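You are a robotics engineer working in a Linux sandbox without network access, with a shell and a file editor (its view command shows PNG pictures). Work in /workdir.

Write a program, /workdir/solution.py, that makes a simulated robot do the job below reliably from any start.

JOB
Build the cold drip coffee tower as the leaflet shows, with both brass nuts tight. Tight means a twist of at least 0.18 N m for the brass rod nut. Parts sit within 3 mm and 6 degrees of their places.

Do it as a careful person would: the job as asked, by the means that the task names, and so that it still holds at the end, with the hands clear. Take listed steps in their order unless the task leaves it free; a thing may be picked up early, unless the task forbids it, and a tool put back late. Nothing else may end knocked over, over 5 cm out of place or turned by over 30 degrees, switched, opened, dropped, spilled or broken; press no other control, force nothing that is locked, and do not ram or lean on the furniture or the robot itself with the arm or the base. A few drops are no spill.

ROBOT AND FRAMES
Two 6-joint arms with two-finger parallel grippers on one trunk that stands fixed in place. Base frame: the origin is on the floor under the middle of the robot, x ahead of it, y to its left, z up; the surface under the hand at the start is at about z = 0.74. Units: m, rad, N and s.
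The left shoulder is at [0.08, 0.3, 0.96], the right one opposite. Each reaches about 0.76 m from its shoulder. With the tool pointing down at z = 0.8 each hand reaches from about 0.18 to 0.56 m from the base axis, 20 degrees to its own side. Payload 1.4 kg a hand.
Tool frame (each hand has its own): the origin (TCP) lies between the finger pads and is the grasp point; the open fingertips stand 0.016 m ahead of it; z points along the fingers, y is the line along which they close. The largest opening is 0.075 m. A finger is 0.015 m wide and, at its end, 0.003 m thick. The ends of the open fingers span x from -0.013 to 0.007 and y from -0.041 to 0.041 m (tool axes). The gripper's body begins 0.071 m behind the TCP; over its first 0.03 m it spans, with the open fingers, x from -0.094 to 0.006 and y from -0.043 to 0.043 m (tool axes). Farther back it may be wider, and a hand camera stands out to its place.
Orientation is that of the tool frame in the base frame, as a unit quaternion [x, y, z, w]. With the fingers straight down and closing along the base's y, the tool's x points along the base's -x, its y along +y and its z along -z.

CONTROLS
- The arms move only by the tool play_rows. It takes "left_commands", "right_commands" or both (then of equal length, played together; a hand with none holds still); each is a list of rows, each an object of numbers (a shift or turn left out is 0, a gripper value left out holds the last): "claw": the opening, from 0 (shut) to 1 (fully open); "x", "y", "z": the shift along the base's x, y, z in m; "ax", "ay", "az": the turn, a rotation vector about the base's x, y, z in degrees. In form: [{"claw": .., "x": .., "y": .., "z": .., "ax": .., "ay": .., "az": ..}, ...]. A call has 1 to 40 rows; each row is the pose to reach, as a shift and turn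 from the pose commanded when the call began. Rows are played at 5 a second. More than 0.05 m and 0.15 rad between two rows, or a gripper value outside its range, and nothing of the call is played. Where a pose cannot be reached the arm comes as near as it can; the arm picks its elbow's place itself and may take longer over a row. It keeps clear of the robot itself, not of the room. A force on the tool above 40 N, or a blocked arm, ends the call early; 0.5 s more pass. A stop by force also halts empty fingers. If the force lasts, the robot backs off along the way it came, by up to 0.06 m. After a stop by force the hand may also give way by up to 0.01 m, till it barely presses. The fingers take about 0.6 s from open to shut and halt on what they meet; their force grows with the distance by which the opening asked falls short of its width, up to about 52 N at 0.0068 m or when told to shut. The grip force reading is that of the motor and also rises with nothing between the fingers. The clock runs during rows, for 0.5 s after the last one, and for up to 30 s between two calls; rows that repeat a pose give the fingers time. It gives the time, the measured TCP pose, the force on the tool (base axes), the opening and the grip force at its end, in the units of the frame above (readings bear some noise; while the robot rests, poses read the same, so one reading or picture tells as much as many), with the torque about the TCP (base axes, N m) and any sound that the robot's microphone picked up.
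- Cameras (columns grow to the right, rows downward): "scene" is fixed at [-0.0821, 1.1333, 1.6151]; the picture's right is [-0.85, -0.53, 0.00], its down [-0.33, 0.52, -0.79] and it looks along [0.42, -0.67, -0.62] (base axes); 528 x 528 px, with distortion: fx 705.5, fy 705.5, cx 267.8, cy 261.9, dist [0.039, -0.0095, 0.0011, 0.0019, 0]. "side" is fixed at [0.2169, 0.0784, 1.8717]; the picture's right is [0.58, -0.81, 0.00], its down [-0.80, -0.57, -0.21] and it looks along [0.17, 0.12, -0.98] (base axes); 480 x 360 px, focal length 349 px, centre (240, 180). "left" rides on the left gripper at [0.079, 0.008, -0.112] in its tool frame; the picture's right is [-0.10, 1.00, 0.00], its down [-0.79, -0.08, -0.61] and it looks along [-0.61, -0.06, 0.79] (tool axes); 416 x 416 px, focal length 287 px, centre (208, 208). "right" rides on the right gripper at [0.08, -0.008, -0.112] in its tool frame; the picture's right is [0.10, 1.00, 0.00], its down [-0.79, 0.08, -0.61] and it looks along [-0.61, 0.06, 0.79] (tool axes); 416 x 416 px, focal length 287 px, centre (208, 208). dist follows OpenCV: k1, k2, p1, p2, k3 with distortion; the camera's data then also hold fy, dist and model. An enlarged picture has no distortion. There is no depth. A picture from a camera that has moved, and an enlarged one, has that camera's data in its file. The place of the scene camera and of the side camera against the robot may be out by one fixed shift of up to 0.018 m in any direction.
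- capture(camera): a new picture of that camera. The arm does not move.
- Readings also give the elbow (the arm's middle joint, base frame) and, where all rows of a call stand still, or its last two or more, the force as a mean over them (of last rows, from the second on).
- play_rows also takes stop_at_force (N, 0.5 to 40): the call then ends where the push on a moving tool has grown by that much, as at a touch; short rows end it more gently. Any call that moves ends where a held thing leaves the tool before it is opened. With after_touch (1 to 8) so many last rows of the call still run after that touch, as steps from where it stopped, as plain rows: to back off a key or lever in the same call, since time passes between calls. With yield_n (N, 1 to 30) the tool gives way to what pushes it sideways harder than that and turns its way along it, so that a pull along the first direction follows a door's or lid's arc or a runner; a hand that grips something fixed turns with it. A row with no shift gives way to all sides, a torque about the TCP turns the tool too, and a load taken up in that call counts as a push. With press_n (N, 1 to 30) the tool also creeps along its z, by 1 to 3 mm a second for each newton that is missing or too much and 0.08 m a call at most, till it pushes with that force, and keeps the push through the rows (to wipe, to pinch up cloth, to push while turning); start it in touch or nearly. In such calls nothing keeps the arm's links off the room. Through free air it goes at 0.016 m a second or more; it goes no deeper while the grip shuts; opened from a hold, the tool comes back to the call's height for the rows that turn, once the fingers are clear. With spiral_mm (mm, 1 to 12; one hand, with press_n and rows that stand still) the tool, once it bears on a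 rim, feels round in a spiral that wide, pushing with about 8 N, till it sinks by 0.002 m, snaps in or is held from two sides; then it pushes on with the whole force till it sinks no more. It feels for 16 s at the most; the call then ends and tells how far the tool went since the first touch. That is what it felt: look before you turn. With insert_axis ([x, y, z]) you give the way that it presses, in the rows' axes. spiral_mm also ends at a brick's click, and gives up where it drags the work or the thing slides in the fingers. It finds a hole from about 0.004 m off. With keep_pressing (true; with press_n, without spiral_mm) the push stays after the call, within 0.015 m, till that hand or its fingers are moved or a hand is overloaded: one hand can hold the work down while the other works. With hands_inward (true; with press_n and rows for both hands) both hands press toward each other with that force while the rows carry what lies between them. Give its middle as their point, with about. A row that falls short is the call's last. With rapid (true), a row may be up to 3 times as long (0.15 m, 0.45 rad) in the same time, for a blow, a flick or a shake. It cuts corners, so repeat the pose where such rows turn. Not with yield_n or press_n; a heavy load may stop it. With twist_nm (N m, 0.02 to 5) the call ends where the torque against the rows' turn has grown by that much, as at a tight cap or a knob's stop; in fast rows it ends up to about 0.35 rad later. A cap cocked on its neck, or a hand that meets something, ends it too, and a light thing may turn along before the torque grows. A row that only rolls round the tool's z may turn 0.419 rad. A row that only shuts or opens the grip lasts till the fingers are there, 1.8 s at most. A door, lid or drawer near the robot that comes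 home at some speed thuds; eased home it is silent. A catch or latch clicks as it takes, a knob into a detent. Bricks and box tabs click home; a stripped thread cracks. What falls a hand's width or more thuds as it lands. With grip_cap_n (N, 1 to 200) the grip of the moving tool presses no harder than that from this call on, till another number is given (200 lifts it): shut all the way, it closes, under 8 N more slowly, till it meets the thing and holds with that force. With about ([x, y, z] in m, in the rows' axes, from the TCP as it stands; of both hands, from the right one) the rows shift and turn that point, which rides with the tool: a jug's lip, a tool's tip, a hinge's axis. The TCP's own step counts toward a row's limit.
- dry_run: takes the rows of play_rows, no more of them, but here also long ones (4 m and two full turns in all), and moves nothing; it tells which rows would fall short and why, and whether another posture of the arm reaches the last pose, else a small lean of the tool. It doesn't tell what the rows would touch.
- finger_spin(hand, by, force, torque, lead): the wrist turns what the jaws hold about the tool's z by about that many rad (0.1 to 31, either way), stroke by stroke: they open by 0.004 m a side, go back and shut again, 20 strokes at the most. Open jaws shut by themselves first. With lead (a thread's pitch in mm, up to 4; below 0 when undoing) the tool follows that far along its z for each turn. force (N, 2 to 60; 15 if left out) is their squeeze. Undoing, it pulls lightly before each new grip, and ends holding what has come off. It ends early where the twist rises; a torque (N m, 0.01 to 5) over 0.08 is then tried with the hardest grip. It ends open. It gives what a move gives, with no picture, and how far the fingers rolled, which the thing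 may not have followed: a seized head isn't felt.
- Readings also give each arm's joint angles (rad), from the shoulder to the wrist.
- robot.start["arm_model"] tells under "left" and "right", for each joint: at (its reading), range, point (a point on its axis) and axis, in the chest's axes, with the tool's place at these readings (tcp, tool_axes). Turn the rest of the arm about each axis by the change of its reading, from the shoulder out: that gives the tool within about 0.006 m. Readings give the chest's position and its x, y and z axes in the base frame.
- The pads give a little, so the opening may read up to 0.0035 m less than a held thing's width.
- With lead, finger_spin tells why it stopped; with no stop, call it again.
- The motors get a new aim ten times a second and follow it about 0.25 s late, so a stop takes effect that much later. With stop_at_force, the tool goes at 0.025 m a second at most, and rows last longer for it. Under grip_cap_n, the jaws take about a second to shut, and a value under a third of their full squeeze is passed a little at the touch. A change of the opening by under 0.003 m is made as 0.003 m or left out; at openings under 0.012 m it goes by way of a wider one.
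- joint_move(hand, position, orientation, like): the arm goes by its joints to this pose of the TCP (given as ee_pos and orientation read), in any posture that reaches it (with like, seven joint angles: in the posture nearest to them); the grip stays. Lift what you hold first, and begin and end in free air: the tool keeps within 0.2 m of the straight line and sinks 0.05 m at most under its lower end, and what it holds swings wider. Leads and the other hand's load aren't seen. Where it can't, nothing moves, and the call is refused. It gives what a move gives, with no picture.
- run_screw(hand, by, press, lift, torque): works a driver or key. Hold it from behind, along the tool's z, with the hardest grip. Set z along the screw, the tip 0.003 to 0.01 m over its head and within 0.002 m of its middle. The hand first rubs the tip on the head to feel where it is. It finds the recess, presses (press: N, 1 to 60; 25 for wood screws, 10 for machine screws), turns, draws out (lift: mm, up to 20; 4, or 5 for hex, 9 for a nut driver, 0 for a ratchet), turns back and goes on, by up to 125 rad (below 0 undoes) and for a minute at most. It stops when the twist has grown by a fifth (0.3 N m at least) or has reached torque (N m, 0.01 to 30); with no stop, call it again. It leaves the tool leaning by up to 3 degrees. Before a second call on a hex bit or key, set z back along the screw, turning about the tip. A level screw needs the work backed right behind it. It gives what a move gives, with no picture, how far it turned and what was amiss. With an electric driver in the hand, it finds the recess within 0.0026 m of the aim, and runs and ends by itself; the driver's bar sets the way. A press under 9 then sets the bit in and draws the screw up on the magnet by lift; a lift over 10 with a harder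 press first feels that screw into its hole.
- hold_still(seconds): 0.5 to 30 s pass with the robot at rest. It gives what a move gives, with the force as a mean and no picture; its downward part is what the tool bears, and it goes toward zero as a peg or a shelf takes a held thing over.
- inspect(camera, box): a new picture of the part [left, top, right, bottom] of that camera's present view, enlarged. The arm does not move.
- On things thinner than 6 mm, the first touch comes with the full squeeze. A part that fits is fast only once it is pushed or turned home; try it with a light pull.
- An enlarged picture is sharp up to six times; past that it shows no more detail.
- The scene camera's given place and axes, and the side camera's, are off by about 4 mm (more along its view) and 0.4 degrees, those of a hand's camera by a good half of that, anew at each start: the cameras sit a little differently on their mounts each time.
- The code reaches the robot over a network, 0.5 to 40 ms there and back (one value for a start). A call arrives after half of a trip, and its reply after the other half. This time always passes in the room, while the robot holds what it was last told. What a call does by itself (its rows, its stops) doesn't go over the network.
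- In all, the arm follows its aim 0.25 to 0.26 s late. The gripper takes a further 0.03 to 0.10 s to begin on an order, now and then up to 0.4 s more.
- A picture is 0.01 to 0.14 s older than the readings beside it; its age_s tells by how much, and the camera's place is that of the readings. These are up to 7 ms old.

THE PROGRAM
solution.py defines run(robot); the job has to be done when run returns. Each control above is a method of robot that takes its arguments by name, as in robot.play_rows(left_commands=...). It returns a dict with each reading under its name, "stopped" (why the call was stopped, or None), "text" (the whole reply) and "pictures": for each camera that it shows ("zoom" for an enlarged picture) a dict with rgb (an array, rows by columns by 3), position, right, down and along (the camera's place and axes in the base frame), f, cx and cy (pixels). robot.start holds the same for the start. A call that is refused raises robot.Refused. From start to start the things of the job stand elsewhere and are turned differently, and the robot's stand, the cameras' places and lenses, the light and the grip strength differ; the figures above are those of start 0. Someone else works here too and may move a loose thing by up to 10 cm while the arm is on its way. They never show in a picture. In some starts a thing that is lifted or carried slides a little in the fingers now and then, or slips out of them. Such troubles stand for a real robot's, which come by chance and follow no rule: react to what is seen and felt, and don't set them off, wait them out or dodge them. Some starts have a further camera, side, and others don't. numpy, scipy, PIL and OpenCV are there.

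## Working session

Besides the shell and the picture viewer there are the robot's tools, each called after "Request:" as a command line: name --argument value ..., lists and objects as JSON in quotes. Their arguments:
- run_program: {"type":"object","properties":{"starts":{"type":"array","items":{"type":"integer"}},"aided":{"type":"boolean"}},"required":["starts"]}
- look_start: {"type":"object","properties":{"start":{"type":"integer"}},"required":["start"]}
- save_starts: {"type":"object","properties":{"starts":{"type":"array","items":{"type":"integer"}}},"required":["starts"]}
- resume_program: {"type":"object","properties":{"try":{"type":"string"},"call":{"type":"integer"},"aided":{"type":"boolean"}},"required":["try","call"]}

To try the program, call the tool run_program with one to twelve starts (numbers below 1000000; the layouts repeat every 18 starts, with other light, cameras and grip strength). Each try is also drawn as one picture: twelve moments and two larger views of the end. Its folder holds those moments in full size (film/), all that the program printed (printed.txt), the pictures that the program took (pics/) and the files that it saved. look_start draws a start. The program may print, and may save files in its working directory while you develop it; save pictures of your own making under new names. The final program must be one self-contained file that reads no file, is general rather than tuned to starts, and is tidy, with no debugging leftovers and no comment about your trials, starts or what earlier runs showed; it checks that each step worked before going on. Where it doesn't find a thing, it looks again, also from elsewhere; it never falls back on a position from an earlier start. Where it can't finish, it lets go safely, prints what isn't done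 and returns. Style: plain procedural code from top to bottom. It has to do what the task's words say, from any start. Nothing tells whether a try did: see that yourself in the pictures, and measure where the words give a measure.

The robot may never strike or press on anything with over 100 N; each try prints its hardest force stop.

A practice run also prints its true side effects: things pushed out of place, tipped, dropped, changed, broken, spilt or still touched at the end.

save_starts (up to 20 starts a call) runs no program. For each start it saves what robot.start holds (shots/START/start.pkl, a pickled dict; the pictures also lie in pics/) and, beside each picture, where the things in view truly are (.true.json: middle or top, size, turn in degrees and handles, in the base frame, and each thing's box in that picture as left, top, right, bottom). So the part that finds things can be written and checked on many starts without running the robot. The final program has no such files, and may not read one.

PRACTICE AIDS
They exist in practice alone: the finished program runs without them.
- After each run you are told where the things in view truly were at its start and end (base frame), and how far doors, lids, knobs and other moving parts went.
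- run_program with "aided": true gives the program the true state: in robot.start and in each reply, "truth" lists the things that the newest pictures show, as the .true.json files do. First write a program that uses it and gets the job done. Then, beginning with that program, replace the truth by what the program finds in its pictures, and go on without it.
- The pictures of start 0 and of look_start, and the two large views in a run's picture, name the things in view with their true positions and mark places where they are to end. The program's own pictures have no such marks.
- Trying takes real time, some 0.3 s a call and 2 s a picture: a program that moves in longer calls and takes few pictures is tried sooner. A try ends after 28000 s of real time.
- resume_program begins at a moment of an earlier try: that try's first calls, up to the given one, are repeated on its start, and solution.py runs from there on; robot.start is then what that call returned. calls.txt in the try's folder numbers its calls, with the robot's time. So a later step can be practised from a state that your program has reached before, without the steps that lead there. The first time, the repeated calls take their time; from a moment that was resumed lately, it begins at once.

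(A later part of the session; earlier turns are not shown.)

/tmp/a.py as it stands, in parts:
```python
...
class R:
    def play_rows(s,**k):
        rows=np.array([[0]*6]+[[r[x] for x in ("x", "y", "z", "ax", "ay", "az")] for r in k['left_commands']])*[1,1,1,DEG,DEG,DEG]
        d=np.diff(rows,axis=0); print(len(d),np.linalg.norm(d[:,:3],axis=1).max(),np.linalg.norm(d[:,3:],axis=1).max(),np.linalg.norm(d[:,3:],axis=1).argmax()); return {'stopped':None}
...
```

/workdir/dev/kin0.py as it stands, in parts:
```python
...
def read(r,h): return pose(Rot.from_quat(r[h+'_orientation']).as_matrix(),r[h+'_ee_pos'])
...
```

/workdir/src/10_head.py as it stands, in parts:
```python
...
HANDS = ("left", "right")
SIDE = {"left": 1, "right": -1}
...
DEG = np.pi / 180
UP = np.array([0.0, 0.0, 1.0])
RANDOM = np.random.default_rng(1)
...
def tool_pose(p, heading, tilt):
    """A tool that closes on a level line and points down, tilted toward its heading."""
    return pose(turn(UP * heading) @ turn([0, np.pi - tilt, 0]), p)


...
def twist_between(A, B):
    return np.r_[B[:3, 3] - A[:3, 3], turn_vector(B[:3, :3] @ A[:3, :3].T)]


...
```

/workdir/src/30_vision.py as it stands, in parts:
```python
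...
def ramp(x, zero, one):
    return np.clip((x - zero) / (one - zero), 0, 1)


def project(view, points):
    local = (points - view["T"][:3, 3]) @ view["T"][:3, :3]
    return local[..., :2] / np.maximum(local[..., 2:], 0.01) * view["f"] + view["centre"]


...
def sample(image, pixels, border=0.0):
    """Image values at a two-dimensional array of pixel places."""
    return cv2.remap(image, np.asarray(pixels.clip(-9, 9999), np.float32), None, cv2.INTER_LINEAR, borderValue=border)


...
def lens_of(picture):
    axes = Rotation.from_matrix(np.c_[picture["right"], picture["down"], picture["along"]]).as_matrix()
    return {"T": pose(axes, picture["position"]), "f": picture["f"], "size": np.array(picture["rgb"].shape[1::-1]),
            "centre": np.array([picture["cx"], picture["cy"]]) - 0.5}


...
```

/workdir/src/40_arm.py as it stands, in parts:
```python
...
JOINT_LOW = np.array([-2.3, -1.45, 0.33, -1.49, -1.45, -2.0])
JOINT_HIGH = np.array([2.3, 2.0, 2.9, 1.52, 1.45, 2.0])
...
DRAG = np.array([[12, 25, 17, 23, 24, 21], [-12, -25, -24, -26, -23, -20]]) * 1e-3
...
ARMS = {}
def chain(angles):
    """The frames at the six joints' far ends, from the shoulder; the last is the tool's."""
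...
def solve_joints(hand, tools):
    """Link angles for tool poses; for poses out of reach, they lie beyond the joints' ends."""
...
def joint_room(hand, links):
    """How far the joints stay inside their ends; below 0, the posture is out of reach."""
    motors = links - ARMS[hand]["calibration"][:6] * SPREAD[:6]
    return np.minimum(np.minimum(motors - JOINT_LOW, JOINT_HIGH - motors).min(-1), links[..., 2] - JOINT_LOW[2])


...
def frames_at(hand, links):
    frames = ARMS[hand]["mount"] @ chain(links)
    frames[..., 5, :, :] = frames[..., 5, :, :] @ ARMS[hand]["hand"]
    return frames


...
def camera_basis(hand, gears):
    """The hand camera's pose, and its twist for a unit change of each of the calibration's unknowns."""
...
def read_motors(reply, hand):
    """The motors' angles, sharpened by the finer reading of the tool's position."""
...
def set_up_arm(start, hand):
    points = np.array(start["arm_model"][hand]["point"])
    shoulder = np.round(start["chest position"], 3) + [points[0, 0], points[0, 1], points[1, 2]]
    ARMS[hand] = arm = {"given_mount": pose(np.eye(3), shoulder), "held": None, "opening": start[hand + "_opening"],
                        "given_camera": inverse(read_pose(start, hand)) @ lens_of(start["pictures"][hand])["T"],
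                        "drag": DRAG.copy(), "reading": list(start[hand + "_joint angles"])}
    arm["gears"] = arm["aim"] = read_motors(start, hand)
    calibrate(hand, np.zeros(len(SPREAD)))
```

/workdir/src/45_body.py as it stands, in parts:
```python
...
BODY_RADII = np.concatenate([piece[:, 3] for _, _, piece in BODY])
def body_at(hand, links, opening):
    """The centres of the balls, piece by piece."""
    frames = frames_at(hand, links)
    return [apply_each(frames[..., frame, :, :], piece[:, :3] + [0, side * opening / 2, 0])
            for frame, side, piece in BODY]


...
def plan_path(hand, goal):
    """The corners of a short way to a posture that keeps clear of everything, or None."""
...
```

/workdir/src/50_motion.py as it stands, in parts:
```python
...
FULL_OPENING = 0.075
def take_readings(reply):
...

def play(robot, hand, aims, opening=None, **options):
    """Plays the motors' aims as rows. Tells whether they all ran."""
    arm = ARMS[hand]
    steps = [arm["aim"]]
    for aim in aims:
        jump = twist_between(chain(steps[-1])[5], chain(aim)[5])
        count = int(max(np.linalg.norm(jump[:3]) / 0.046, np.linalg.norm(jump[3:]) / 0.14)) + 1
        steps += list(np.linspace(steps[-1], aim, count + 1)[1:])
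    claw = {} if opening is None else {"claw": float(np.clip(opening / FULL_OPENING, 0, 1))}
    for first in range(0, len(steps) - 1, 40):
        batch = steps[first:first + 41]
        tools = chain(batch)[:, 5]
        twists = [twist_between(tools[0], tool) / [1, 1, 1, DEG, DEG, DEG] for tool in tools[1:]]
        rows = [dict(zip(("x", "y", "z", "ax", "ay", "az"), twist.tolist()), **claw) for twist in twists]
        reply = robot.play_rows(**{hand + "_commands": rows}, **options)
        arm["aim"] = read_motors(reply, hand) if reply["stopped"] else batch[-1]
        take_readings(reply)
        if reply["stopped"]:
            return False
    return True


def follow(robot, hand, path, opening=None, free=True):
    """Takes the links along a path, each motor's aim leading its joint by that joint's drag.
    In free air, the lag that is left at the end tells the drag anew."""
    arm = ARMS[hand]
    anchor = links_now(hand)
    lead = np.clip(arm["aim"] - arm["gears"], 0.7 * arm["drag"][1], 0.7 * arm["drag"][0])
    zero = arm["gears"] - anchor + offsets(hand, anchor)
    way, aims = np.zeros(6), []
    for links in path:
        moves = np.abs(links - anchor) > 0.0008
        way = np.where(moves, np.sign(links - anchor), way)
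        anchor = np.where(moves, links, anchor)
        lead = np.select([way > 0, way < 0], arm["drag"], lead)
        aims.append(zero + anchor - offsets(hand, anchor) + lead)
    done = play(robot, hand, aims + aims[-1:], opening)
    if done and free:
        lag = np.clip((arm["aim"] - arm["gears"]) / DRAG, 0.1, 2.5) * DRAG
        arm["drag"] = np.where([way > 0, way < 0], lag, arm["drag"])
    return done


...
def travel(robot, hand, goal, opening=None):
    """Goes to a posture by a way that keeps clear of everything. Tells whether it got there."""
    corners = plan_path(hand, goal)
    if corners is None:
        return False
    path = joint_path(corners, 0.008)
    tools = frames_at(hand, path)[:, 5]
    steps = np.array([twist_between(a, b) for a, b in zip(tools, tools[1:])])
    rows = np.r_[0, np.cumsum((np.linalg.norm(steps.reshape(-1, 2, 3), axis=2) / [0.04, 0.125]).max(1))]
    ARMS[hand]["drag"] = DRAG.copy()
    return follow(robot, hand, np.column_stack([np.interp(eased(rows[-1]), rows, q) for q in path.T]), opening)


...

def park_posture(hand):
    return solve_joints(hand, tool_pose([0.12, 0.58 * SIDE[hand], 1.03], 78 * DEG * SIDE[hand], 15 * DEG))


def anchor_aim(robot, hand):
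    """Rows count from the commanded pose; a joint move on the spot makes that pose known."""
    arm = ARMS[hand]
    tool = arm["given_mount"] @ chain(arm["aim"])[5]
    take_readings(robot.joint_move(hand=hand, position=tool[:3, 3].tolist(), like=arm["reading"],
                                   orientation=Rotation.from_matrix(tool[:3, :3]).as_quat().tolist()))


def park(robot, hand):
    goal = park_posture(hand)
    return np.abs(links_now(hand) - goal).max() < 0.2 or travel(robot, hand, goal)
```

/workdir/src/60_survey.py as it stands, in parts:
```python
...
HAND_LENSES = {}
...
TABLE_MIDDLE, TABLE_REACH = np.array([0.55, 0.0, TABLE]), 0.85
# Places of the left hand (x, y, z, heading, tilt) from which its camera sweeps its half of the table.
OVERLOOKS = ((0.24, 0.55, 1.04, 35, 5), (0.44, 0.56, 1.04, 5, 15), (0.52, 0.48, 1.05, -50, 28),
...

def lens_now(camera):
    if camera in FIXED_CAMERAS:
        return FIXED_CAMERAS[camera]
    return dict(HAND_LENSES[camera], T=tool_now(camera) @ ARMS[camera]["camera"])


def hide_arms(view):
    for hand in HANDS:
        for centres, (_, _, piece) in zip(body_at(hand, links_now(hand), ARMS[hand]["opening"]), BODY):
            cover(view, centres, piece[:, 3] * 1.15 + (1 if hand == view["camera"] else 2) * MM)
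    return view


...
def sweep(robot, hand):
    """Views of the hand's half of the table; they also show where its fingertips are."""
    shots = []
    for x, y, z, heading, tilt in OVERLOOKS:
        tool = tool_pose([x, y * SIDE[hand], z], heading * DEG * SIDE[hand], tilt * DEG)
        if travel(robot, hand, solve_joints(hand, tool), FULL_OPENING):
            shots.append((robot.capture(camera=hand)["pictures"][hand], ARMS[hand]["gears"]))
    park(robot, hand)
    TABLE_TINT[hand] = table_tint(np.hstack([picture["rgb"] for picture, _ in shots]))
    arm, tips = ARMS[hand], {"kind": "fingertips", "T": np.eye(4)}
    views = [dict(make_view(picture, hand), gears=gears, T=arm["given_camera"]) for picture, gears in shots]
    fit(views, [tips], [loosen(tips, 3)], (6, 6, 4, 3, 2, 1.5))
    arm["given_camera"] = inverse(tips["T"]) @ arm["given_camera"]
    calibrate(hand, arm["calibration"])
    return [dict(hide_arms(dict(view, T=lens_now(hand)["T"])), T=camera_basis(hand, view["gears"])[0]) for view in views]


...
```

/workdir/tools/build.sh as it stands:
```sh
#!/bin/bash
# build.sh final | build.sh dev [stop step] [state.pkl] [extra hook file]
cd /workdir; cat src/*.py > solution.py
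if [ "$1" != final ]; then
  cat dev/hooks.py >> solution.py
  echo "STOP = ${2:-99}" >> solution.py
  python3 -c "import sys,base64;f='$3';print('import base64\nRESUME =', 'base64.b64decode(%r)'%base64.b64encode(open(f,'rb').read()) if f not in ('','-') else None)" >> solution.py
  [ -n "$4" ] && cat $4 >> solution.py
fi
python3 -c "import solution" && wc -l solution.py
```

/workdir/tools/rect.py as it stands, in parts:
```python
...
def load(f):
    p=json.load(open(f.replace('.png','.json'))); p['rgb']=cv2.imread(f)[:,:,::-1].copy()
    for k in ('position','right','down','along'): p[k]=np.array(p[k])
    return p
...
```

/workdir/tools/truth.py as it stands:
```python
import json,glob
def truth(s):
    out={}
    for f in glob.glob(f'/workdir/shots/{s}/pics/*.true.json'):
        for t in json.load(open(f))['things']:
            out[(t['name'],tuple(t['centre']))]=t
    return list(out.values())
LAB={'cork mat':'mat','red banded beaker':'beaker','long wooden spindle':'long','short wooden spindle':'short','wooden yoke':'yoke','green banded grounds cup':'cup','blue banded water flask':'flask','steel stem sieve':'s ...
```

View /workdir/start0/pics/000_scene.png

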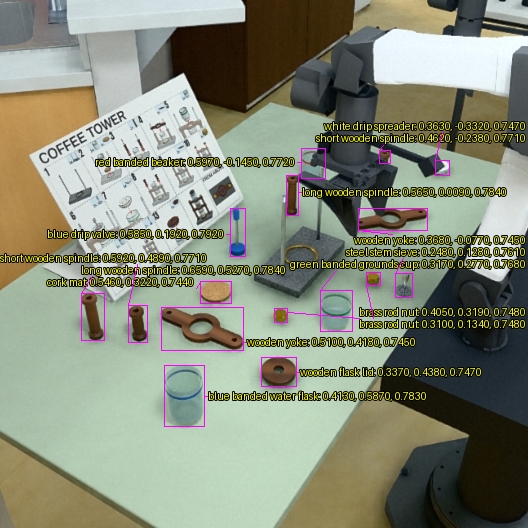

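```bash
cd /workdir && cat > /tmp/ov.py <<'E'
exec(open('/workdir/tools/dbg.py').read())
S=pickle.load(open('shots/0/start.pkl','rb'))
for h in HANDS: HAND_LENSES[h]=lens_of(S['pictures'][h]); set_up_arm(S,h)
L=pickle.load(open('dev/layouts.pkl','rb'))
P=np.array([t['T'][:3,3] for k in (L.values() if isinstance(L,dict) else L) for t in k if t['kind']!='leaflet']); print(P.min(0),P.max(0))
P[:,1]=np.abs(P[:,1]); 
cells=np.vstack([P,P[P[:,1]<.12]*[1,-1,1]]); cells=np.vstack([cells+RANDOM.normal(0,.04,cells.shape)*[1,1,0] for _ in range(3)])+UP*.03
lens=lens_now('left'); clear=hide_arms(dict(lens,camera='left',clear=np.ones(lens['size'][::-1],np.uint8)))['clear']; clear[:8]=0;clear[-8:]=0;clear[:,:8]=0;clear[:,-8:]=0; clear=cv2.erode(clear,np.ones((15,15)))
Q=np.round(RANDOM.uniform([-.8,-.4,.9,.7,-.5,-1.7],[1.1,.9,2.1,1.42,.5,1.7],(60000,6)),1)
C=np.concatenate(body_at('left',Q,.075),-2); low=(C[...,2]-BODY_RADII)[:,BODY_RADII<.036].min(1)
Q=Q[(low>1.025)&(low<1.06)]; print(len(Q))
see=[]
for q in Q:
    T=frames_at('left',q)[5]@ARMS['left']['camera']; d=np.linalg.norm(cells-T[:3,3],axis=1)
    see.append(sample(clear,project(dict(lens,T=T),cells)[None])[0]*ramp(d,.8,.5))
see=np.array(see); keep=see.mean(1)>.2; Q,see=Q[keep],see[keep]; print(len(Q))
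info=[]
for q in Q:
    B=camera_basis('left',q)[1]/np.r_[[.002]*3,[.005]*3][:,None]; info.append(B.T@B)
info=np.array(info)
n=8; sel=list(RANDOM.integers(len(Q),size=n))
for it in range(5*n):
    rest=sel[:it%n]+sel[it%n+1:]
    cov=np.exp(-1.5*(see[rest].sum(0)+see)).mean(1); ld=np.linalg.slogdet(np.eye(21)+info[rest].sum(0)+info)[1]
    sel[it%n]=(cov*60-ld*.3).argmin()
tot=see[sel].sum(0); print('seen<.5',(tot<.5).mean(),'<1.5',(tot<1.5).mean(),tot.mean(),ld[sel[-1]]); print(cells[tot<.5][:10])
import itertools
pk=park_posture('left'); w=np.array([1,1,1,1,1,1])
best=min(itertools.permutations(sel),key=lambda s:np.linalg.norm(np.diff(np.vstack([pk,Q[list(s)],pk]),axis=0),axis=1).sum())
for i in best: print(Q[i].tolist(),frames_at('left',Q[i])[5,:3,3],see[i].mean().round(2))
print(pk)
E
OMP_NUM_THREADS=1 python3 /tmp/ov.py; cat runs/008_start0/log.txt | cut -c1-250 | head -30; head -30 runs/008_start0/calls.txt | cut -c1-200
```

```text
[ 0.22 -0.62  0.74] [0.79 0.68 0.74]
3932
1625
seen<.5 0.0017683465959328027 <1.5 0.030061892130857647 3.2117243083234066 55.36436289912434
[[0.18 0.1  0.77]
 [0.85 0.15 0.77]]
[1.0, -0.3, 1.8, 1.4, 0.4, 1.5] [0.21 0.49 1.05] 0.41
[0.4, 0.5, 0.9, 1.4, 0.3, 1.1] [0.47 0.46 1.06] 0.34
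[-0.7, -0.0, 1.6, 1.2, -0.3, 1.5] [0.38 0.15 1.07] 0.51
[-0.8, 0.1, 1.5, 1.1, -0.5, 1.3] [0.4  0.12 1.09] 0.45
[-0.8, -0.3, 1.8, 1.4, -0.1, -1.2] [0.2  0.12 1.05] 0.56
[-0.3, -0.3, 1.8, 1.3, -0.4, -1.5] [0.32 0.25 1.06] 0.29
[-0.6, 0.0, 1.6, 1.0, 0.2, -1.7] [0.34 0.02 1.08] 0.42
[0.8, 0.1, 1.6, 1.2, 0.5, -1.4] [0.38 0.46 1.06] 0.24
[ 1.36 -0.    1.62  1.27 -0.   -0.  ]
  25    16 TEXT left hand out of reach, approached as far as the arm can: row 2 (row 2: joint 4 at its end (1 is at the shoulder); short by 0.03 m and 0.07 rad)
  27    16 TEXT left hand out of reach, approached as far as the arm can: row 1 (row 1: joint 4 at its end (1 is at the shoulder); short by 0.032 m and 0.087 rad)
  29    17 TEXT left hand out of reach, approached as far as the arm can: row 1 (row 1: joint 4 at its end (1 is at the shoulder); short by 0.018 m and 0.087 rad)
  31    18 TEXT left hand out of reach, approached as far as the arm can: row 1 (row 1: joint 4 at its end (1 is at the shoulder); short by 0.025 m and 0.087 rad)
  33    19 TEXT left hand out of reach, approached as far as the arm can: row 1 (row 1: joint 4 at its end (1 is at the shoulder); short by 0.024 m and 0.087 rad)
  35    20 TEXT left hand out of reach, approached as far as the arm can: row 1 (row 1: joint 4 at its end (1 is at the shoulder); short by 0.011 m and 0.07 rad)
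  36    20 Traceback (most recent call last):
  File "solution.py", line 1679, in _
    try: g(Spy(robot))
         ~^^^^^^^^^^^^
  File "solution.py", line 1563, in run
    if not survey(robot):
           ~~~~~~^^^^^^^
  File "solution.py", line 1596, in <lambda>
    globals()[name] = lambda *a, **k: f(g, *a, **k)
                                      ~^^^^^^^^^^^^
  File "solution.py", line 1667, in _
    r = g(robot); dump('survey', DEV.pop('views'))
  File "solution.py", line 1167, in survey
    views = [take_mosaic(robot, camera) for camera in sorted(FIXED_CAMERAS)] + sweep(robot, "left") + sweep(robot, "right")
                                                                               ~~~~~^^^^^^^^^^^^^^^
  File "solution.py", line 1136, in sweep
    if travel(robot, hand, solve_joints(hand, tool), FULL_OPENING):
       ~~~~~~^^^^^^^^^^^^^^^^^^^^^^^^^^^^^^^^^^^^^^^^^^^^^^^^^^^^^
  File "solution.py", line 1596, in <lambda>
    globals()[name] = lambda *a, **k: f(g, *a, **k)
                                      ~^^^^^^^^^^^^
  File "solution.py", line 1650, in _
    r = g(*a, **k)
  File "solution.py", line 899, in travel
1 0.8 s joint_move
2 4.6 s play_rows
3 5.4 s joint_move
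4 9.1 s play_rows
5 9.2 s inspect
6 9.2 s inspect
7 9.2 s inspect
8 9.3 s inspect
9 9.3 s inspect
10 9.3 s inspect
11 9.4 s inspect
12 9.4 s inspect
13 9.4 s inspect
14 10.8 s inspect
15 10.8 s inspect
16 10.8 s inspect
17 10.8 s inspect
18 10.9 s inspect
19 10.9 s inspect
20 10.9 s inspect
21 11.0 s inspect
22 11.0 s inspect
23 14.5 s play_rows
24 14.5 s capture
25 15.5 s play_rows
26 15.5 s capture
27 16.3 s play_rows
28 16.3 s capture
29 17.1 s play_rows
30 17.1 s capture
```

```bash
cd /workdir && python3 - <<'E'
import re
s=open('src/50_motion.py').read()
a=s.index('def play('); b=s.index('def follow(')
s=s[:a]+'''def anchor_aim(robot, hand):
    """Rows count from the commanded pose; a joint move on the spot makes that pose known."""
    arm = ARMS[hand]
    tool = arm["given_mount"] @ chain(arm["aim"])[5]
    try:
        take_readings(robot.joint_move(hand=hand, position=tool[:3, 3].tolist(), like=arm["reading"],
                                       orientation=Rotation.from_matrix(tool[:3, :3]).as_quat().tolist()))
        arm["anchored"] = True
    except robot.Refused:
        arm["anchored"] = False


def play(robot, hand, aims, opening=None, **options):
    """Plays the motors' aims as rows. Tells whether they all ran."""
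    arm = ARMS[hand]
    steps = [arm["aim"]]
    for aim in np.clip(aims, JOINT_LOW - 0.02, JOINT_HIGH + 0.02):
        jump = twist_between(chain(steps[-1])[5], chain(aim)[5])
        count = int(max(np.linalg.norm(jump[:3]) / 0.046, np.linalg.norm(jump[3:]) / 0.128)) + 1
        steps += list(np.linspace(steps[-1], aim, count + 1)[1:])
    claw = {} if opening is None else {"claw": float(np.clip(opening / FULL_OPENING, 0, 1))}
    while len(steps) > 1:
        tools = chain(steps[:41])[:, 5]
        twists = np.array([twist_between(tools[0], tool) for tool in tools[1:]])
        twists = twists[np.maximum.accumulate(np.linalg.norm(twists[:, 3:], axis=1)) < 1.8] / [1, 1, 1, DEG, DEG, DEG]
        rows = [dict(zip(("x", "y", "z", "ax", "ay", "az"), twist), **claw) for twist in twists.tolist()]
        reply = robot.play_rows(**{hand + "_commands": rows}, **options)
        steps = steps[len(rows):]
        cut_short = reply["stopped"] or "short by" in reply["text"]
        arm["aim"] = read_motors(reply, hand) if cut_short else steps[0]
        take_readings(reply)
        if cut_short:
            arm["anchored"] = False
            return False
    return True


'''+s[b:]
a=s.index('def anchor_aim(', s.index('def park_posture')); b=s.index('def park(')
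s=s[:a]+s[b:]
s=s.replace('''    corners = plan_path(hand, goal)
    if corners is None:
        return False
''','''    if not ARMS[hand]["anchored"]:
        anchor_aim(robot, hand)
    corners = plan_path(hand, goal) if joint_room(hand, goal) > 0 else None
    if corners is None:
        return False
''').replace('/ [0.04, 0.125]).max','/ [0.04, 0.115]).max')
open('src/50_motion.py','w').write(s)
s=open('src/40_arm.py').read()
s=s.replace('''"drag": DRAG.copy(), "reading"''','''"drag": DRAG.copy(), "anchored": False, "reading"''')
open('src/40_arm.py','w').write(s)
s=open('src/60_survey.py').read()
a=s.index('# Places of the left hand'); b=s.index('def lens_now')
s=s[:a]+'''# Postures of the left arm, high over everything, from which its camera sweeps its half of the table.
OVERLOOKS = np.array([(1.0, -0.3, 1.8, 1.4, 0.4, 1.5), (0.4, 0.5, 0.9, 1.4, 0.3, 1.1), (-0.7, 0.0, 1.6, 1.2, -0.3, 1.5),
                      (-0.3, -0.2, 1.8, 1.35, 0.0, 0.0), (-0.8, -0.3, 1.8, 1.4, -0.1, -1.2),
                      (-0.3, 0.3, 1.2, 1.3, -0.3, -1.5), (0.8, 0.1, 1.6, 1.2, 0.5, -1.4), (0.7, -0.2, 1.8, 1.35, 0.0, 0.0)])


'''+s[b:]
s=s.replace('''    for x, y, z, heading, tilt in OVERLOOKS:
        tool = tool_pose([x, y * SIDE[hand], z], heading * DEG * SIDE[hand], tilt * DEG)
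        if travel(robot, hand, solve_joints(hand, tool), FULL_OPENING):
''','''    for posture in OVERLOOKS * [SIDE[hand], 1, 1, 1, SIDE[hand], SIDE[hand]]:
        if travel(robot, hand, posture, FULL_OPENING):
''').replace('''        anchor_aim(robot, hand)
        park(robot, hand)
    views''','''        park(robot, hand)
    views''')
open('src/60_survey.py','w').write(s)
E
cat > /tmp/t.py <<'E'
exec(open('/workdir/tools/dbg.py').read())
S=pickle.load(open('shots/0/start.pkl','rb'))
for h in HANDS: HAND_LENSES[h]=lens_of(S['pictures'][h]); set_up_arm(S,h)
print(S['arm_model']['left']['range'])
for h in HANDS:
  for q in OVERLOOKS*[SIDE[h],1,1,1,SIDE[h],SIDE[h]]: print(frames_at(h,q)[5,:3,3],end=' ')
E
python3 /tmp/t.py; tools/build.sh dev
```

```text
[[-2.58309, 3.01942], [-1.53589, 2.05949], [0.0, 0.0], [0.03491, 3.05433], [-1.53589, 1.53589], [0.03491, 3.10669], [-2.05949, 2.05949]]
[0.21 0.49 1.05] [0.47 0.46 1.06] [0.38 0.15 1.07] [0.27 0.24 1.03] [0.2  0.12 1.05] [0.46 0.18 1.06] [0.38 0.46 1.06] [0.23 0.44 1.03] [ 0.21 -0.49  1.05] [ 0.47 -0.46  1.06] [ 0.38 -0.15  1.07] [ 0.27 -0.24  1.03] [ 0.2  -0.12  1.05] [ 0.46 -0.18  1.06] [ 0.38 -0.46  1.06] [ 0.23 -0.44  1.03] 1693 solution.py
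```

```bash
cd /workdir && sed -i 's/np.clip(aims, JOINT_LOW - 0.02, JOINT_HIGH + 0.02)/np.clip(aims, JOINT_LOW - 0.01, JOINT_HIGH + 0.01)/' src/50_motion.py && tools/build.sh dev 5
```

```text
1693 solution.py
```

Request:
run_program --starts '[0,4]' --aided true

```text
start 0: the program ran to its end; ended at 940 s after 621 calls; force stops 0; side effects: ct shelf1 is still touched; picture: runs/009_start0/film.png
truly, at the start (base frame, m): cork mat middle [0.546, 0.322, 0.744], turned -111.0 degrees; red banded beaker middle [0.597, -0.145, 0.772], turned 15.0 degrees; long wooden spindle middle [0.659, 0.527, 0.784], turned -102.0 degrees; short wooden spindle middle [0.592, 0.489, 0.771], turned -59.0 degrees; wooden yoke middle [0.51, 0.418, 0.745], turned 2.0 degrees; long wooden spindle middle [0.565, 0.009, 0.784], turned 18.0 degrees; short wooden spindle middle [0.462, -0.238, 0.771], turned -68.0 degrees; wooden yoke middle [0.368, -0.077, 0.745], turned 49.0 degrees; green banded grounds cup middle [0.317, 0.277, 0.768], turned -31.0 degrees; blue banded water flask middle [0.413, 0.587, 0.783], turned -97.0 degrees; steel stem sieve middle [0.248, 0.128, 0.761], turned 31.0 degrees; white drip spreader middle [0.363, -0.332, 0.747], turned 176.0 degrees; blue drip valve middle [0.585, 0.192, 0.792], turned 74.0 degrees; wooden flask lid middle [0.337, 0.438, 0.747], turned -150.0 degrees; brass rod nut middle [0.405, 0.319, 0.748], turned 169.0 degrees; brass rod nut middle [0.31, 0.134, 0.748], turned -83.0 degrees
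truly, at the end (base frame, m): cork mat middle [0.456, 0.178, 0.764], turned -136.0 degrees; red banded beaker middle [0.455, 0.177, 0.801], turned 67.0 degrees; long wooden spindle middle [0.444, 0.246, 0.804], turned -113.0 degrees; short wooden spindle middle [0.592, 0.489, 0.771], turned -59.0 degrees; wooden yoke middle [0.12, 0.575, 1.017], turned 44.0 degrees; long wooden spindle middle [0.467, 0.108, 0.804], turned 0.0 degrees; short wooden spindle middle [0.462, -0.238, 0.771], turned -68.0 degrees; wooden yoke middle [0.368, -0.077, 0.745], turned 49.0 degrees; green banded grounds cup middle [0.317, 0.277, 0.768], turned -31.0 degrees; blue banded water flask middle [0.413, 0.587, 0.783], turned -97.0 degrees; steel stem sieve middle [0.248, 0.128, 0.761], turned 31.0 degrees; white drip spreader middle [0.363, -0.332, 0.747], turned 176.0 degrees; blue drip valve middle [0.585, 0.192, 0.792], turned 74.0 degrees; wooden flask lid middle [0.337, 0.438, 0.747], turned -150.0 degrees; brass rod nut middle [0.405, 0.319, 0.748], turned 169.0 degrees; brass rod nut middle [0.31, 0.134, 0.748], turned -83.0 degrees
Not done: yoke, cup, sieve, spreader, short, short, yoke, nut, nut, flask, valve, lid
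step 4  621   940 end real 1555

start 4: the program ran to its end; ended at 410 s after 204 calls; force stops 0; side effects: ct beaker is still touched; picture: runs/009_start4/film.png
truly, at the start (base frame, m): cork mat middle [0.515, 0.509, 0.744], turned -33.0 degrees; red banded beaker middle [0.545, -0.423, 0.772], turned -155.0 degrees; long wooden spindle middle [0.559, 0.327, 0.784], turned -139.0 degrees; short wooden spindle middle [0.553, 0.134, 0.771], turned 12.0 degrees; wooden yoke middle [0.557, 0.228, 0.745], turned -9.0 degrees; long wooden spindle middle [0.41, -0.263, 0.784], turned 108.0 degrees; short wooden spindle middle [0.618, -0.226, 0.771], turned 131.0 degrees; wooden yoke middle [0.483, -0.171, 0.745], turned -94.0 degrees; green banded grounds cup middle [0.319, 0.286, 0.768], turned 165.0 degrees; blue banded water flask middle [0.746, 0.312, 0.783], turned 34.0 degrees; steel stem sieve middle [0.356, 0.162, 0.761], turned -134.0 degrees; white drip spreader middle [0.351, -0.358, 0.747], turned 71.0 degrees; blue drip valve middle [0.555, -0.184, 0.792], turned -88.0 degrees; wooden flask lid middle [0.398, 0.47, 0.747], turned -145.0 degrees; brass rod nut middle [0.348, 0.073, 0.748], turned 174.0 degrees; brass rod nut middle [0.347, -0.007, 0.748], turned -112.0 degrees
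truly, at the end (base frame, m): cork mat middle [0.456, 0.06, 0.764], turned -75.0 degrees; red banded beaker middle [0.122, -0.573, 1.008], turned 140.0 degrees; long wooden spindle middle [0.559, 0.327, 0.784], turned -139.0 degrees; short wooden spindle middle [0.553, 0.134, 0.771], turned 12.0 degrees; wooden yoke middle [0.557, 0.228, 0.745], turned -9.0 degrees; long wooden spindle middle [0.41, -0.263, 0.784], turned 108.0 degrees; short wooden spindle middle [0.618, -0.226, 0.771], turned 131.0 degrees; wooden yoke middle [0.483, -0.171, 0.745], turned -94.0 degrees; green banded grounds cup middle [0.319, 0.286, 0.768], turned 165.0 degrees; blue banded water flask middle [0.746, 0.312, 0.783], turned 34.0 degrees; steel stem sieve middle [0.356, 0.162, 0.761], turned -134.0 degrees; white drip spreader middle [0.351, -0.358, 0.747], turned 71.0 degrees; blue drip valve middle [0.555, -0.184, 0.792], turned -88.0 degrees; wooden flask lid middle [0.398, 0.47, 0.747], turned -145.0 degrees; brass rod nut middle [0.348, 0.073, 0.748], turned 174.0 degrees; brass rod nut middle [0.347, -0.007, 0.748], turned -112.0 degrees
Not done: beaker, long, long, yoke, cup, sieve, spreader, short, short, yoke, nut, nut, flask, valve, lid
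step 1  204   410 end real 683
```

```bash
cd /workdir && cut -c1-260 runs/009_start4/log.txt; echo; head -75 runs/009_start0/log.txt | cut -c1-260
```

```text
  60    81 register False
  60    81 register False
  60    81 register False
  60    81 register False
  60    81 register False
  60    81 register False
  60    81 register False
  60    81 register False
  60    81 stock before [] leaf 0.10 base 0.60 yoke 0.94 yoke 0.95 long 0.98 long 0.96 shor 0.91 shor 0.85 lid 0.81 mat 0.97 spre 0.85 valv 0.86 flas 0.50 beak 0.42 cup 0.50 nut 0.76 nut 0.76 siev 0.85 real 135
  60    81 stock after []
  75   152 stock before [] leaf 0.15 base 0.65 yoke 0.94 yoke 0.94 long 0.98 long 0.94 shor 0.88 shor 0.86 lid 0.83 mat 0.97 spre 0.82 valv 0.86 flas 0.51 beak 0.47 cup 0.50 nut 0.77 nut 0.76 siev 0.86 real 202
  75   152 stock after []
  75   152 cal left [ -2.3  14.9 -15.6   5.7   9.4   8.3   0.1   2.3  -1.    2.6 -14.5  -0.    1.4   0.1  -1.6   2.9   0.5   0.   15.1  -4.4  34.7]
  75   152 cal right [-10.4  17.6   3.   -4.4 -25.8 -47.6  -0.3  -2.3   1.5  -1.5 -19.3  -0.1   1.6  -0.4  -2.3  -2.1   1.6  -0.2  11.6  -1.1  69.7]
  75   152 base (array([680.5,  29.3]), np.float64(0.2)) (array([458.2,  58.2]), np.float64(89.8)) ['scene', 'side']
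  75   152 ==== STEP 0 ('mat', 0, 18, 22, 22) real 203
  75   152 plan mat [520.6 510.5 740. ] ('left', 'tilt 29', True) 1.4s
  79   160  refit mat 0.99 [452.3 -61.4   0. ] lean [0. 0.] yaw -89.8 moved [ 0.1 -0.2  0.   0.   0.   0. ] le 1.00/1.0 [ 0.8 -0.   0.3] sc 1.00/1.0 [-0.2  0.1  0. ] si 0.98/0.5 [0.1 0.1 0.1]
  82   163  settle 3 [-0.4  0.7 -0.1 -0.1 -0.5  0.2]
  83   163  refit mat 1.00 [453.2 -60.5   0. ] lean [0. 0.] yaw -89.8 moved [-0.9  0.9  0.   0.   0.   0. ] le 1.00/1.0 [ 0.2 -0.1  0.1]
  86   166  settle 3 [-0.1 -0.4 -0.2 -0.1 -0.2 -0.2]
  87   168  opening (0, 20) 0.0559 17.8
  88   170 pick True
  88   170 plan_placing True 0.003
  91   198  refit mat 0.92 [-1.6  0.5 45.1] lean [-0.2 -0.3] yaw -132.5 moved [0.4 0.  0.4 0.5 0.3 0. ] le 0.94/0.8 [ 1.1  0.1 -0.4] sc 0.90/0.5 [-0.1 -0.1 -0.1]
  97   204  settle 6 [ 0.1 -0.   1.  -0.2 -0.2  0. ]
  99   204  refit mat 0.90 [-0.8  0.6 27.8] lean [0.4 0.3] yaw -132.0 moved [-0.7 -0.8 -0.2 -0.1 -0.  -0. ] le 0.90/0.8 [ 0.5 -0.6 -0.7] sc 0.90/0.5 [-0. -0. -0.]
 100   206  settle 1 [-0.2 -0.   0.8 -0.2 -0.4  0.1]
 102   208  lower to 3 True 2 [ 1.6 -2.4  3.8 -0.4 -0.6 -0.2] F [0.5, -2.7, 8.6]
 104   210  opening (0.068,) 0.0673 0.0
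 105   211 put True
 107   211  refit mat 0.63 [-1.8 -4.3 19. ] lean [-1.2 -5.2] yaw -132.3 moved [ 2.7  0.5 -2.8  1.6  5.8  0. ] le 0.67/1.0 [ 0.5 -0.7 -1.1] sc 0.55/0.5 [-0.2  0.1  0.1]
 107   211 seated False
 107   211 ==== STEP 1 ('beaker', 0, 27, 27, 27) real 326
 107   211 plan beaker [ 546.4 -428.9  740. ] ('right', 'tilt 29', True) 1.2s
 112   246  refit beaker 0.79 [-486.9  -89.2    0. ] lean [0. 0.] yaw -89.8 moved [-0.3 -0.1  0.   0.   0.   0. ] ri 0.76/1.0 [ 2.1 -0.8  0.5] sc 0.78/0.9 [ 0.   0.1 -0.1] si 0.93/0.3 [-0.1  0.1 -0. ]
 120   254  settle 8 [ 0.5  0.5 -0.9 -0.4  0.1 -0. ]
 121   254  refit beaker 0.79 [-485.6  -87.7    0. ] lean [0. 0.] yaw -89.8 moved [-1.5  1.3  0.   0.   0.   0. ] ri 0.79/1.0 [0.2 0.2 0.1]
 127   260  settle 6 [-0.6 -0.3 -1.2  0.1 -0.1 -0. ]
 128   262  opening (0, 25) 0.0551 22.4
 129   264 pick True
 132   295  refit beaker 0.58 [ 1.6 -1.2 46.9] lean [0.1 0.3] yaw -71.7 moved [ 1.4  1.3  0.3 -0.1 -0.2 -0. ] ri 0.56/0.5 [ 2.6  1.7 -0.8] sc 0.60/0.5 [-0.1  0.2  0.2]
 138   301  settle 6 [ 0.2  0.3 -0.6  0.3  0.8  0.1]
 140   301  refit beaker 0.48 [ 0.6  0.4 31.1] lean [-0.1 -0.7] yaw -71.9 moved [-0.7  0.3 -0.3 -0.2 -0.   0. ] ri 0.43/0.5 [ 1.8  2.3 -1.1] sc 0.53/0.5 [-0.1  0.2  0.2]
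 148   309  settle 8 [-0.9 -0.9 -1.2 -0.2  0.8 -0. ]
 153   319  lower to 0 False 5 [ 4.3  7.3  2.6  1.2 -1.1  0.4] F [4.8, 4.2, 2.1]
 157   325  refit beaker 0.68 [-2.2  0.6 47.4] lean [ 1.6 -0.9] yaw -12.0 moved [ 2.6 -2.   0.4 -1.2  0.5  0. ] ri 0.60/0.7 [ 2.1  1.1 -0.4] sc 0.77/0.6 [-0.1  0.2  0.1]
 163   331  settle 6 [ 0.1 -0.2  0.5 -0.1  0.1 -0.1]
 165   331  refit beaker 0.71 [ 0.8  0.5 32.8] lean [-0.4  0.4] yaw -12.1 moved [-0.6  1.   0.4  0.5 -0.5 -0. ] ri 0.68/0.7 [0.9 1.4 0.1] sc 0.74/0.6 [-0.2  0.2  0.1]
 172   338  settle 7 [-0.3  0.2  1.   0.2 -0.5  0. ]
 177   349  lower to 0 False 5 [10.   6.3  2.8  1.8 -1.9 -0.3] F [8.9, 4.8, 2.3]
 181   365  refit beaker 0.61 [ 6.   1.2 49.5] lean [-0.9 -1.5] yaw -71.8 moved [-1.   1.6  0.1  0.6  1.9  0. ] ri 0.62/0.4 [ 3.3  1.4 -0.5] sc 0.61/0.5 [-0.1  0.2  0.2]
 185   369  settle 4 [-0.3  0.1 -1.2 -0.4 -0.2  0. ]
 187   369  refit beaker 0.54 [-0.1 -0.1 30.1] lean [0.4 0.8] yaw -72.0 moved [ 0.4 -0.2 -0.7  0.  -0.6  0. ] ri 0.54/0.4 [ 3.1  1.3 -1.2] sc 0.53/0.5 [-0.1  0.2  0.2]
 197   379  settle 10 [ 0.4 -0.4 -3.   0.1 -0.3  0.1]
 202   389  lower to 0 False 5 [ 5.2  4.7  2.5  0.9 -1.8  0.1] F [5.6, 5.3, 2.5]
 203   390 put False
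 204   410 end real 683

  60    82 register False
  60    82 register False
  60    82 register False
  60    82 register False
  60    82 register False
  60    82 register False
  60    82 register False
  60    82 register False
  60    82 register False
  60    82 register False
  60    82 register False
  60    82 register False
  60    82 stock before ['yoke', 'short', 'cup', 'nut'] leaf 0.11 base 0.24 yoke 0.90 long 0.80 long 0.58 shor 0.83 lid 0.43 mat 0.34 spre 0.53 valv 0.67 flas 0.48 beak 0.35 nut 0.91 siev 0.41 real 115
  60    82 stock after ['yoke', 'short', 'beaker']
  76   152 stock before ['yoke', 'short', 'beaker'] leaf 0.20 yoke 0.89 long 0.73 shor 0.77 spre 0.49 valv 0.67 flas 0.45 nut 0.86 siev 0.33 base 0.70 long 0.72 lid 0.88 mat 0.75 cup 0.49 nut 0.66 real 246
  76   152 stock after ['short', 'beaker']
 107   244 stock before ['short', 'beaker'] leaf 0.25 yoke 0.88 long 0.73 shor 0.81 spre 0.52 valv 0.74 flas 0.50 nut 0.82 base 0.69 long 0.77 lid 0.87 mat 0.76 cup 0.53 nut 0.66 yoke 0.69 siev 0.74 real 377
 107   244 stock after ['short']
 137   317 stock before ['short'] leaf 0.23 yoke 0.90 long 0.77 shor 0.88 spre 0.50 valv 0.82 flas 0.52 nut 0.86 base 0.70 long 0.87 lid 0.86 mat 0.83 cup 0.55 nut 0.77 yoke 0.84 siev 0.83 beak 0.53 real 461
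 137   317 stock after []
 137   317 cal left [ -9.5   9.1   6.3   0.9 -38.2  86.1   0.5  -1.6  -0.2  -0.9 -14.2  -0.1   1.3   0.3  -1.7  -0.9  -0.3   0.5  11.7 -15.3  28.2]
 137   317 cal right [-10.2 -17.1   4.   -8.9 -28.3  -0.5  -0.9   1.7   0.3 -14.1   1.8  -0.1   1.9   0.7  -0.6  -1.4  -1.   -0.1  10.3  13.6  -8.3]
 137   317 base (array([684.2, 239.1]), np.float64(-1.4)) (array([455.3, 163.2]), np.float64(89.9)) ['scene', 'side']
 137   317 ==== STEP 0 ('mat', 0, 18, 22, 22) real 467
 137   317 plan mat [546.6 326.6 740. ] ('left', 'tilt 22', True) 1.4s
 141   332  refit mat 0.99 [163.4 -91.2   0. ] lean [0. 0.] yaw -89.9 moved [ 0.1 -0.1  0.   0.   0.   0. ] le 1.00/1.0 [ 0.9 -0.4 -0.7] sc 0.99/0.9 [ 0.1 -0.2  0. ] si 1.00/0.4 [-0.  -0.3  0. ]
 146   338  settle 5 [-0.7 -0.1 -2.1  0.1  0.2 -0.2]
 147   338  refit mat 1.00 [163.7 -91.2   0. ] lean [0. 0.] yaw -89.9 moved [0.  0.3 0.  0.  0.  0. ] le 1.00/1.0 [ 0.2  0.  -1.3]
 149   340  settle 2 [ 0.5  0.2  0.6  0.3 -0.5  0.1]
 150   342  opening (0, 20) 0.0566 19.1
 151   344 pick True
 151   344 plan_placing True 0.003
 154   371  refit mat 0.93 [-1.7  0.3 39.7] lean [-0.4 -0.2] yaw -114.8 moved [-0.4 -0.2 -1.7  0.2  0.1  0. ] le 0.92/0.8 [ 0.8 -0.3 -1.2] sc 0.93/0.6 [-0.   0.  -0.3]
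 158   375  settle 4 [ 0.  -0.1 -0.1  0.9 -0.2 -0. ]
 160   375  refit mat 0.92 [-0.  -0.1 26.6] lean [-0.8  0.3] yaw -114.0 moved [ 0.   0.1 -0.3 -0.1 -0.1  0. ] le 0.89/0.8 [ 0.8 -0.3 -1.4] sc 0.96/0.6 [-0.1  0.1 -0.3]
 160   375  settle 0 [ 0.1 -0.  -0.4  0.8 -0.3 -0. ]
 161   377  lower to 3 True 1 [-0.5 -0.4  2.4  0.3 -0.4 -0.1] F [1.2, -0.8, 3.7]
 163   379  opening (0.068,) 0.0677 0.0
 164   380 put True
 166   380  refit mat 0.69 [-2.2  1.8 20. ] lean [-4.1  1.6] yaw -114.1 moved [-1.2 -1.7 -0.4  3.8 -1.2 -0. ] le 0.62/0.7 [ 0.3 -1.3 -1.5] sc 0.75/0.7 [-0.1  0.1 -0.3]
 166   380 seated False
 166   380 ==== STEP 1 ('beaker', 0, 27, 27, 27) real 555
 166   380 plan beaker [ 598.5 -143.1  740. ] ('right', 'tilt 43', True) 0.9s
 171   416  refit beaker 0.76 [-306.4 -143.9    0. ] lean [0. 0.] yaw -89.9 moved [ 0.4 -0.2  0.   0.   0.   0. ] ri 0.82/0.9 [-0.4 -1.  -0.3] sc 0.70/0.9 [ 0.2 -0.   0.1]
 178   423  settle 7 [ 0.4 -0.1  0.2  0.2  0.  -0.1]
 179   423  refit beaker 0.84 [-306.6 -144.7    0. ] lean [0. 0.] yaw -89.9 moved [ 0.8 -0.2  0.   0.   0.   0. ] ri 0.84/1.0 [-0.2  0.2 -0.9]
 183   427  settle 4 [-0.6  0.3  0.6 -0.5  0.1  0.1]
 184   429  opening (0, 25) 0.0554 25.0
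 185   431 pick True
 188   445  refit beaker 0.65 [-1.8  1.  46.3] lean [0.5 0.8] yaw -90.3 moved [-0.9 -0.3 -1.1 -0.4 -0.9  0. ] ri 0.76/0.3 [-0.1 -0.2 -2.7] sc 0.56/0.4 [-0.2 -0.  -0.1]
 193   450  settle 5 [-0.   0.2  0.8  0.1  0.1 -0.1]
 195   450  refit beaker 0.53 [ 1.   0.4 33.2] lean [0.3 0.7] yaw -90.1 moved [-0.3  0.8  0.4 -0.4 -0.8  0. ] ri 0.54/0.3 [-0.5  0.2 -2.6] sc 0.52/0.4 [-0.2 -0.  -0.1]
 202   457  settle 7 [ 0.3 -0.1  2.3 -0.6 -0.8 -0. ]
 207   468  lower to 0 False 5 [ 8.5 11.6  3.7  2.  -2.5 -0.1] F [7.7, 11.1, 1.5]
 211   471  refit beaker 0.53 [-3.9  2.5 46.6] lean [-0.4 -1.2] yaw -102.2 moved [-1.4 -0.2  0.   0.7  0.7 -0. ] ri 0.51/0.4 [-0.6 -0.3 -2.5] sc 0.55/0.3 [-0.2 -0.  -0.1]
 216   476  settle 5 [ 0.  -0.3 -1.   0.2  0.4 -0. ]
 218   476  refit beaker 0.69 [-1.1 -0.9 37.6] lean [2.  0.6] yaw -102.0 moved [ 0.9 -0.8  6.6 -2.2 -1.   0. ] ri 1.00/0.1 [-0.7 -0.  -2.9] sc 0.56/0.3 [-0.3  0.  -0.2]
 231   489  settle 13 [ 2.1  0.7  5.2  0.9  0.3 -0. ]
 233   489  refit beaker 0.72 [-1.5 -3.6 38.9] lean [5.3 2.1] yaw -101.9 moved [ 1.5 -2.2  1.7 -6.2 -2.4  0. ] ri 0.65/0.2 [-0.1 -0.3 -2.1] sc 0.76/0.3 [-0.2  0.1 -0.2]
 246   502  settle 13 [ 5.3  7.1  9.1  1.3 -1.7  0.3]
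 248   502  refit beaker 0.67 [ 7.4 -8.6 41.2] lean [-1.9  4.6] yaw -101.8 moved [ 3.3  0.3  0.1  0.5 -2.9 -0. ] ri 0.61/0.1 [ 1.  -0.2 -2. ] sc 0.72/0.2 [-0.1  0.1 -0.1]
 261   515  settle 13 [ 6.3  8.3  9.7  2.3 -0.9 -0. ]
 263   515  refit beaker 0.60 [10.7 -8.3 40.3] lean [-11.4   4.2] yaw -102.2 moved [ 2.1  2.3 -1.4  9.3 -3.3  0. ] ri 0.66/0.3 [ 0.9 -0.3 -2.2] sc 0.53/0.2 [-0.1  0.1 -0.1]
 276   529  settle 13 [ 0.4 -1.2  3.5  2.4 -1.8 -0.1]
 289   542  settle 13 [-0.6 -1.3  4.3  2.3 -1.9 -0.4]
 294   553  lower to 0 False 5 [ 3.2  0.1  7.5  2.6 -3.5 -0.4] F [3.2, 4.3, 9.0]
 298   558  refit beaker 0.65 [-5.3 -1.4 31.8] lean [ 4.4 -0.7] yaw -42.5 moved [ 1.   1.2 -6.8 -3.3  0.8 -0. ] ri 0.63/0.7 [ 0.7  1.1 -2.4] sc 0.69/0.4 [ 2.3  1.5 -0.2]
 304   564  settle 6 [-0.4  0.2 -2.3  0.   0.1 -0.1]
 306   564  refit beaker 0.61 [-0.3  1.  29. ] lean [ 0.2 -0. ] yaw -42.1 moved [-0.6 -0.5 -0.7 -0.2 -0.1 -0. ] ri 0.60/0.7 [ 0.3  1.1 -3. ] sc 0.63/0.4 [ 2.2  1.6 -0.3]
 318   576  settle 12 [ 0.3 -0.3  2.3 -0.   0.2 -0.1]
 319   578  lower to 0 True 1 [ 0.9  2.   1.2  0.2 -0.2 -0. ] F [1.3, 1.2, 5.3]
 321   581  opening (0.066,) 0.0662 0.0
 322   583 put True
 324   583  refit beaker 0.67 [-0.2 -2.6 28.3] lean [-0.3  0. ] yaw -42.0 moved [ 1.7 -2.3  0.1  0.   0.2  0. ] ri 0.64/1.0 [ 2.1 -0.5 -3.6] sc 0.73/0.6 [2.4 1.4 0.1]
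 324   583 seated True
```

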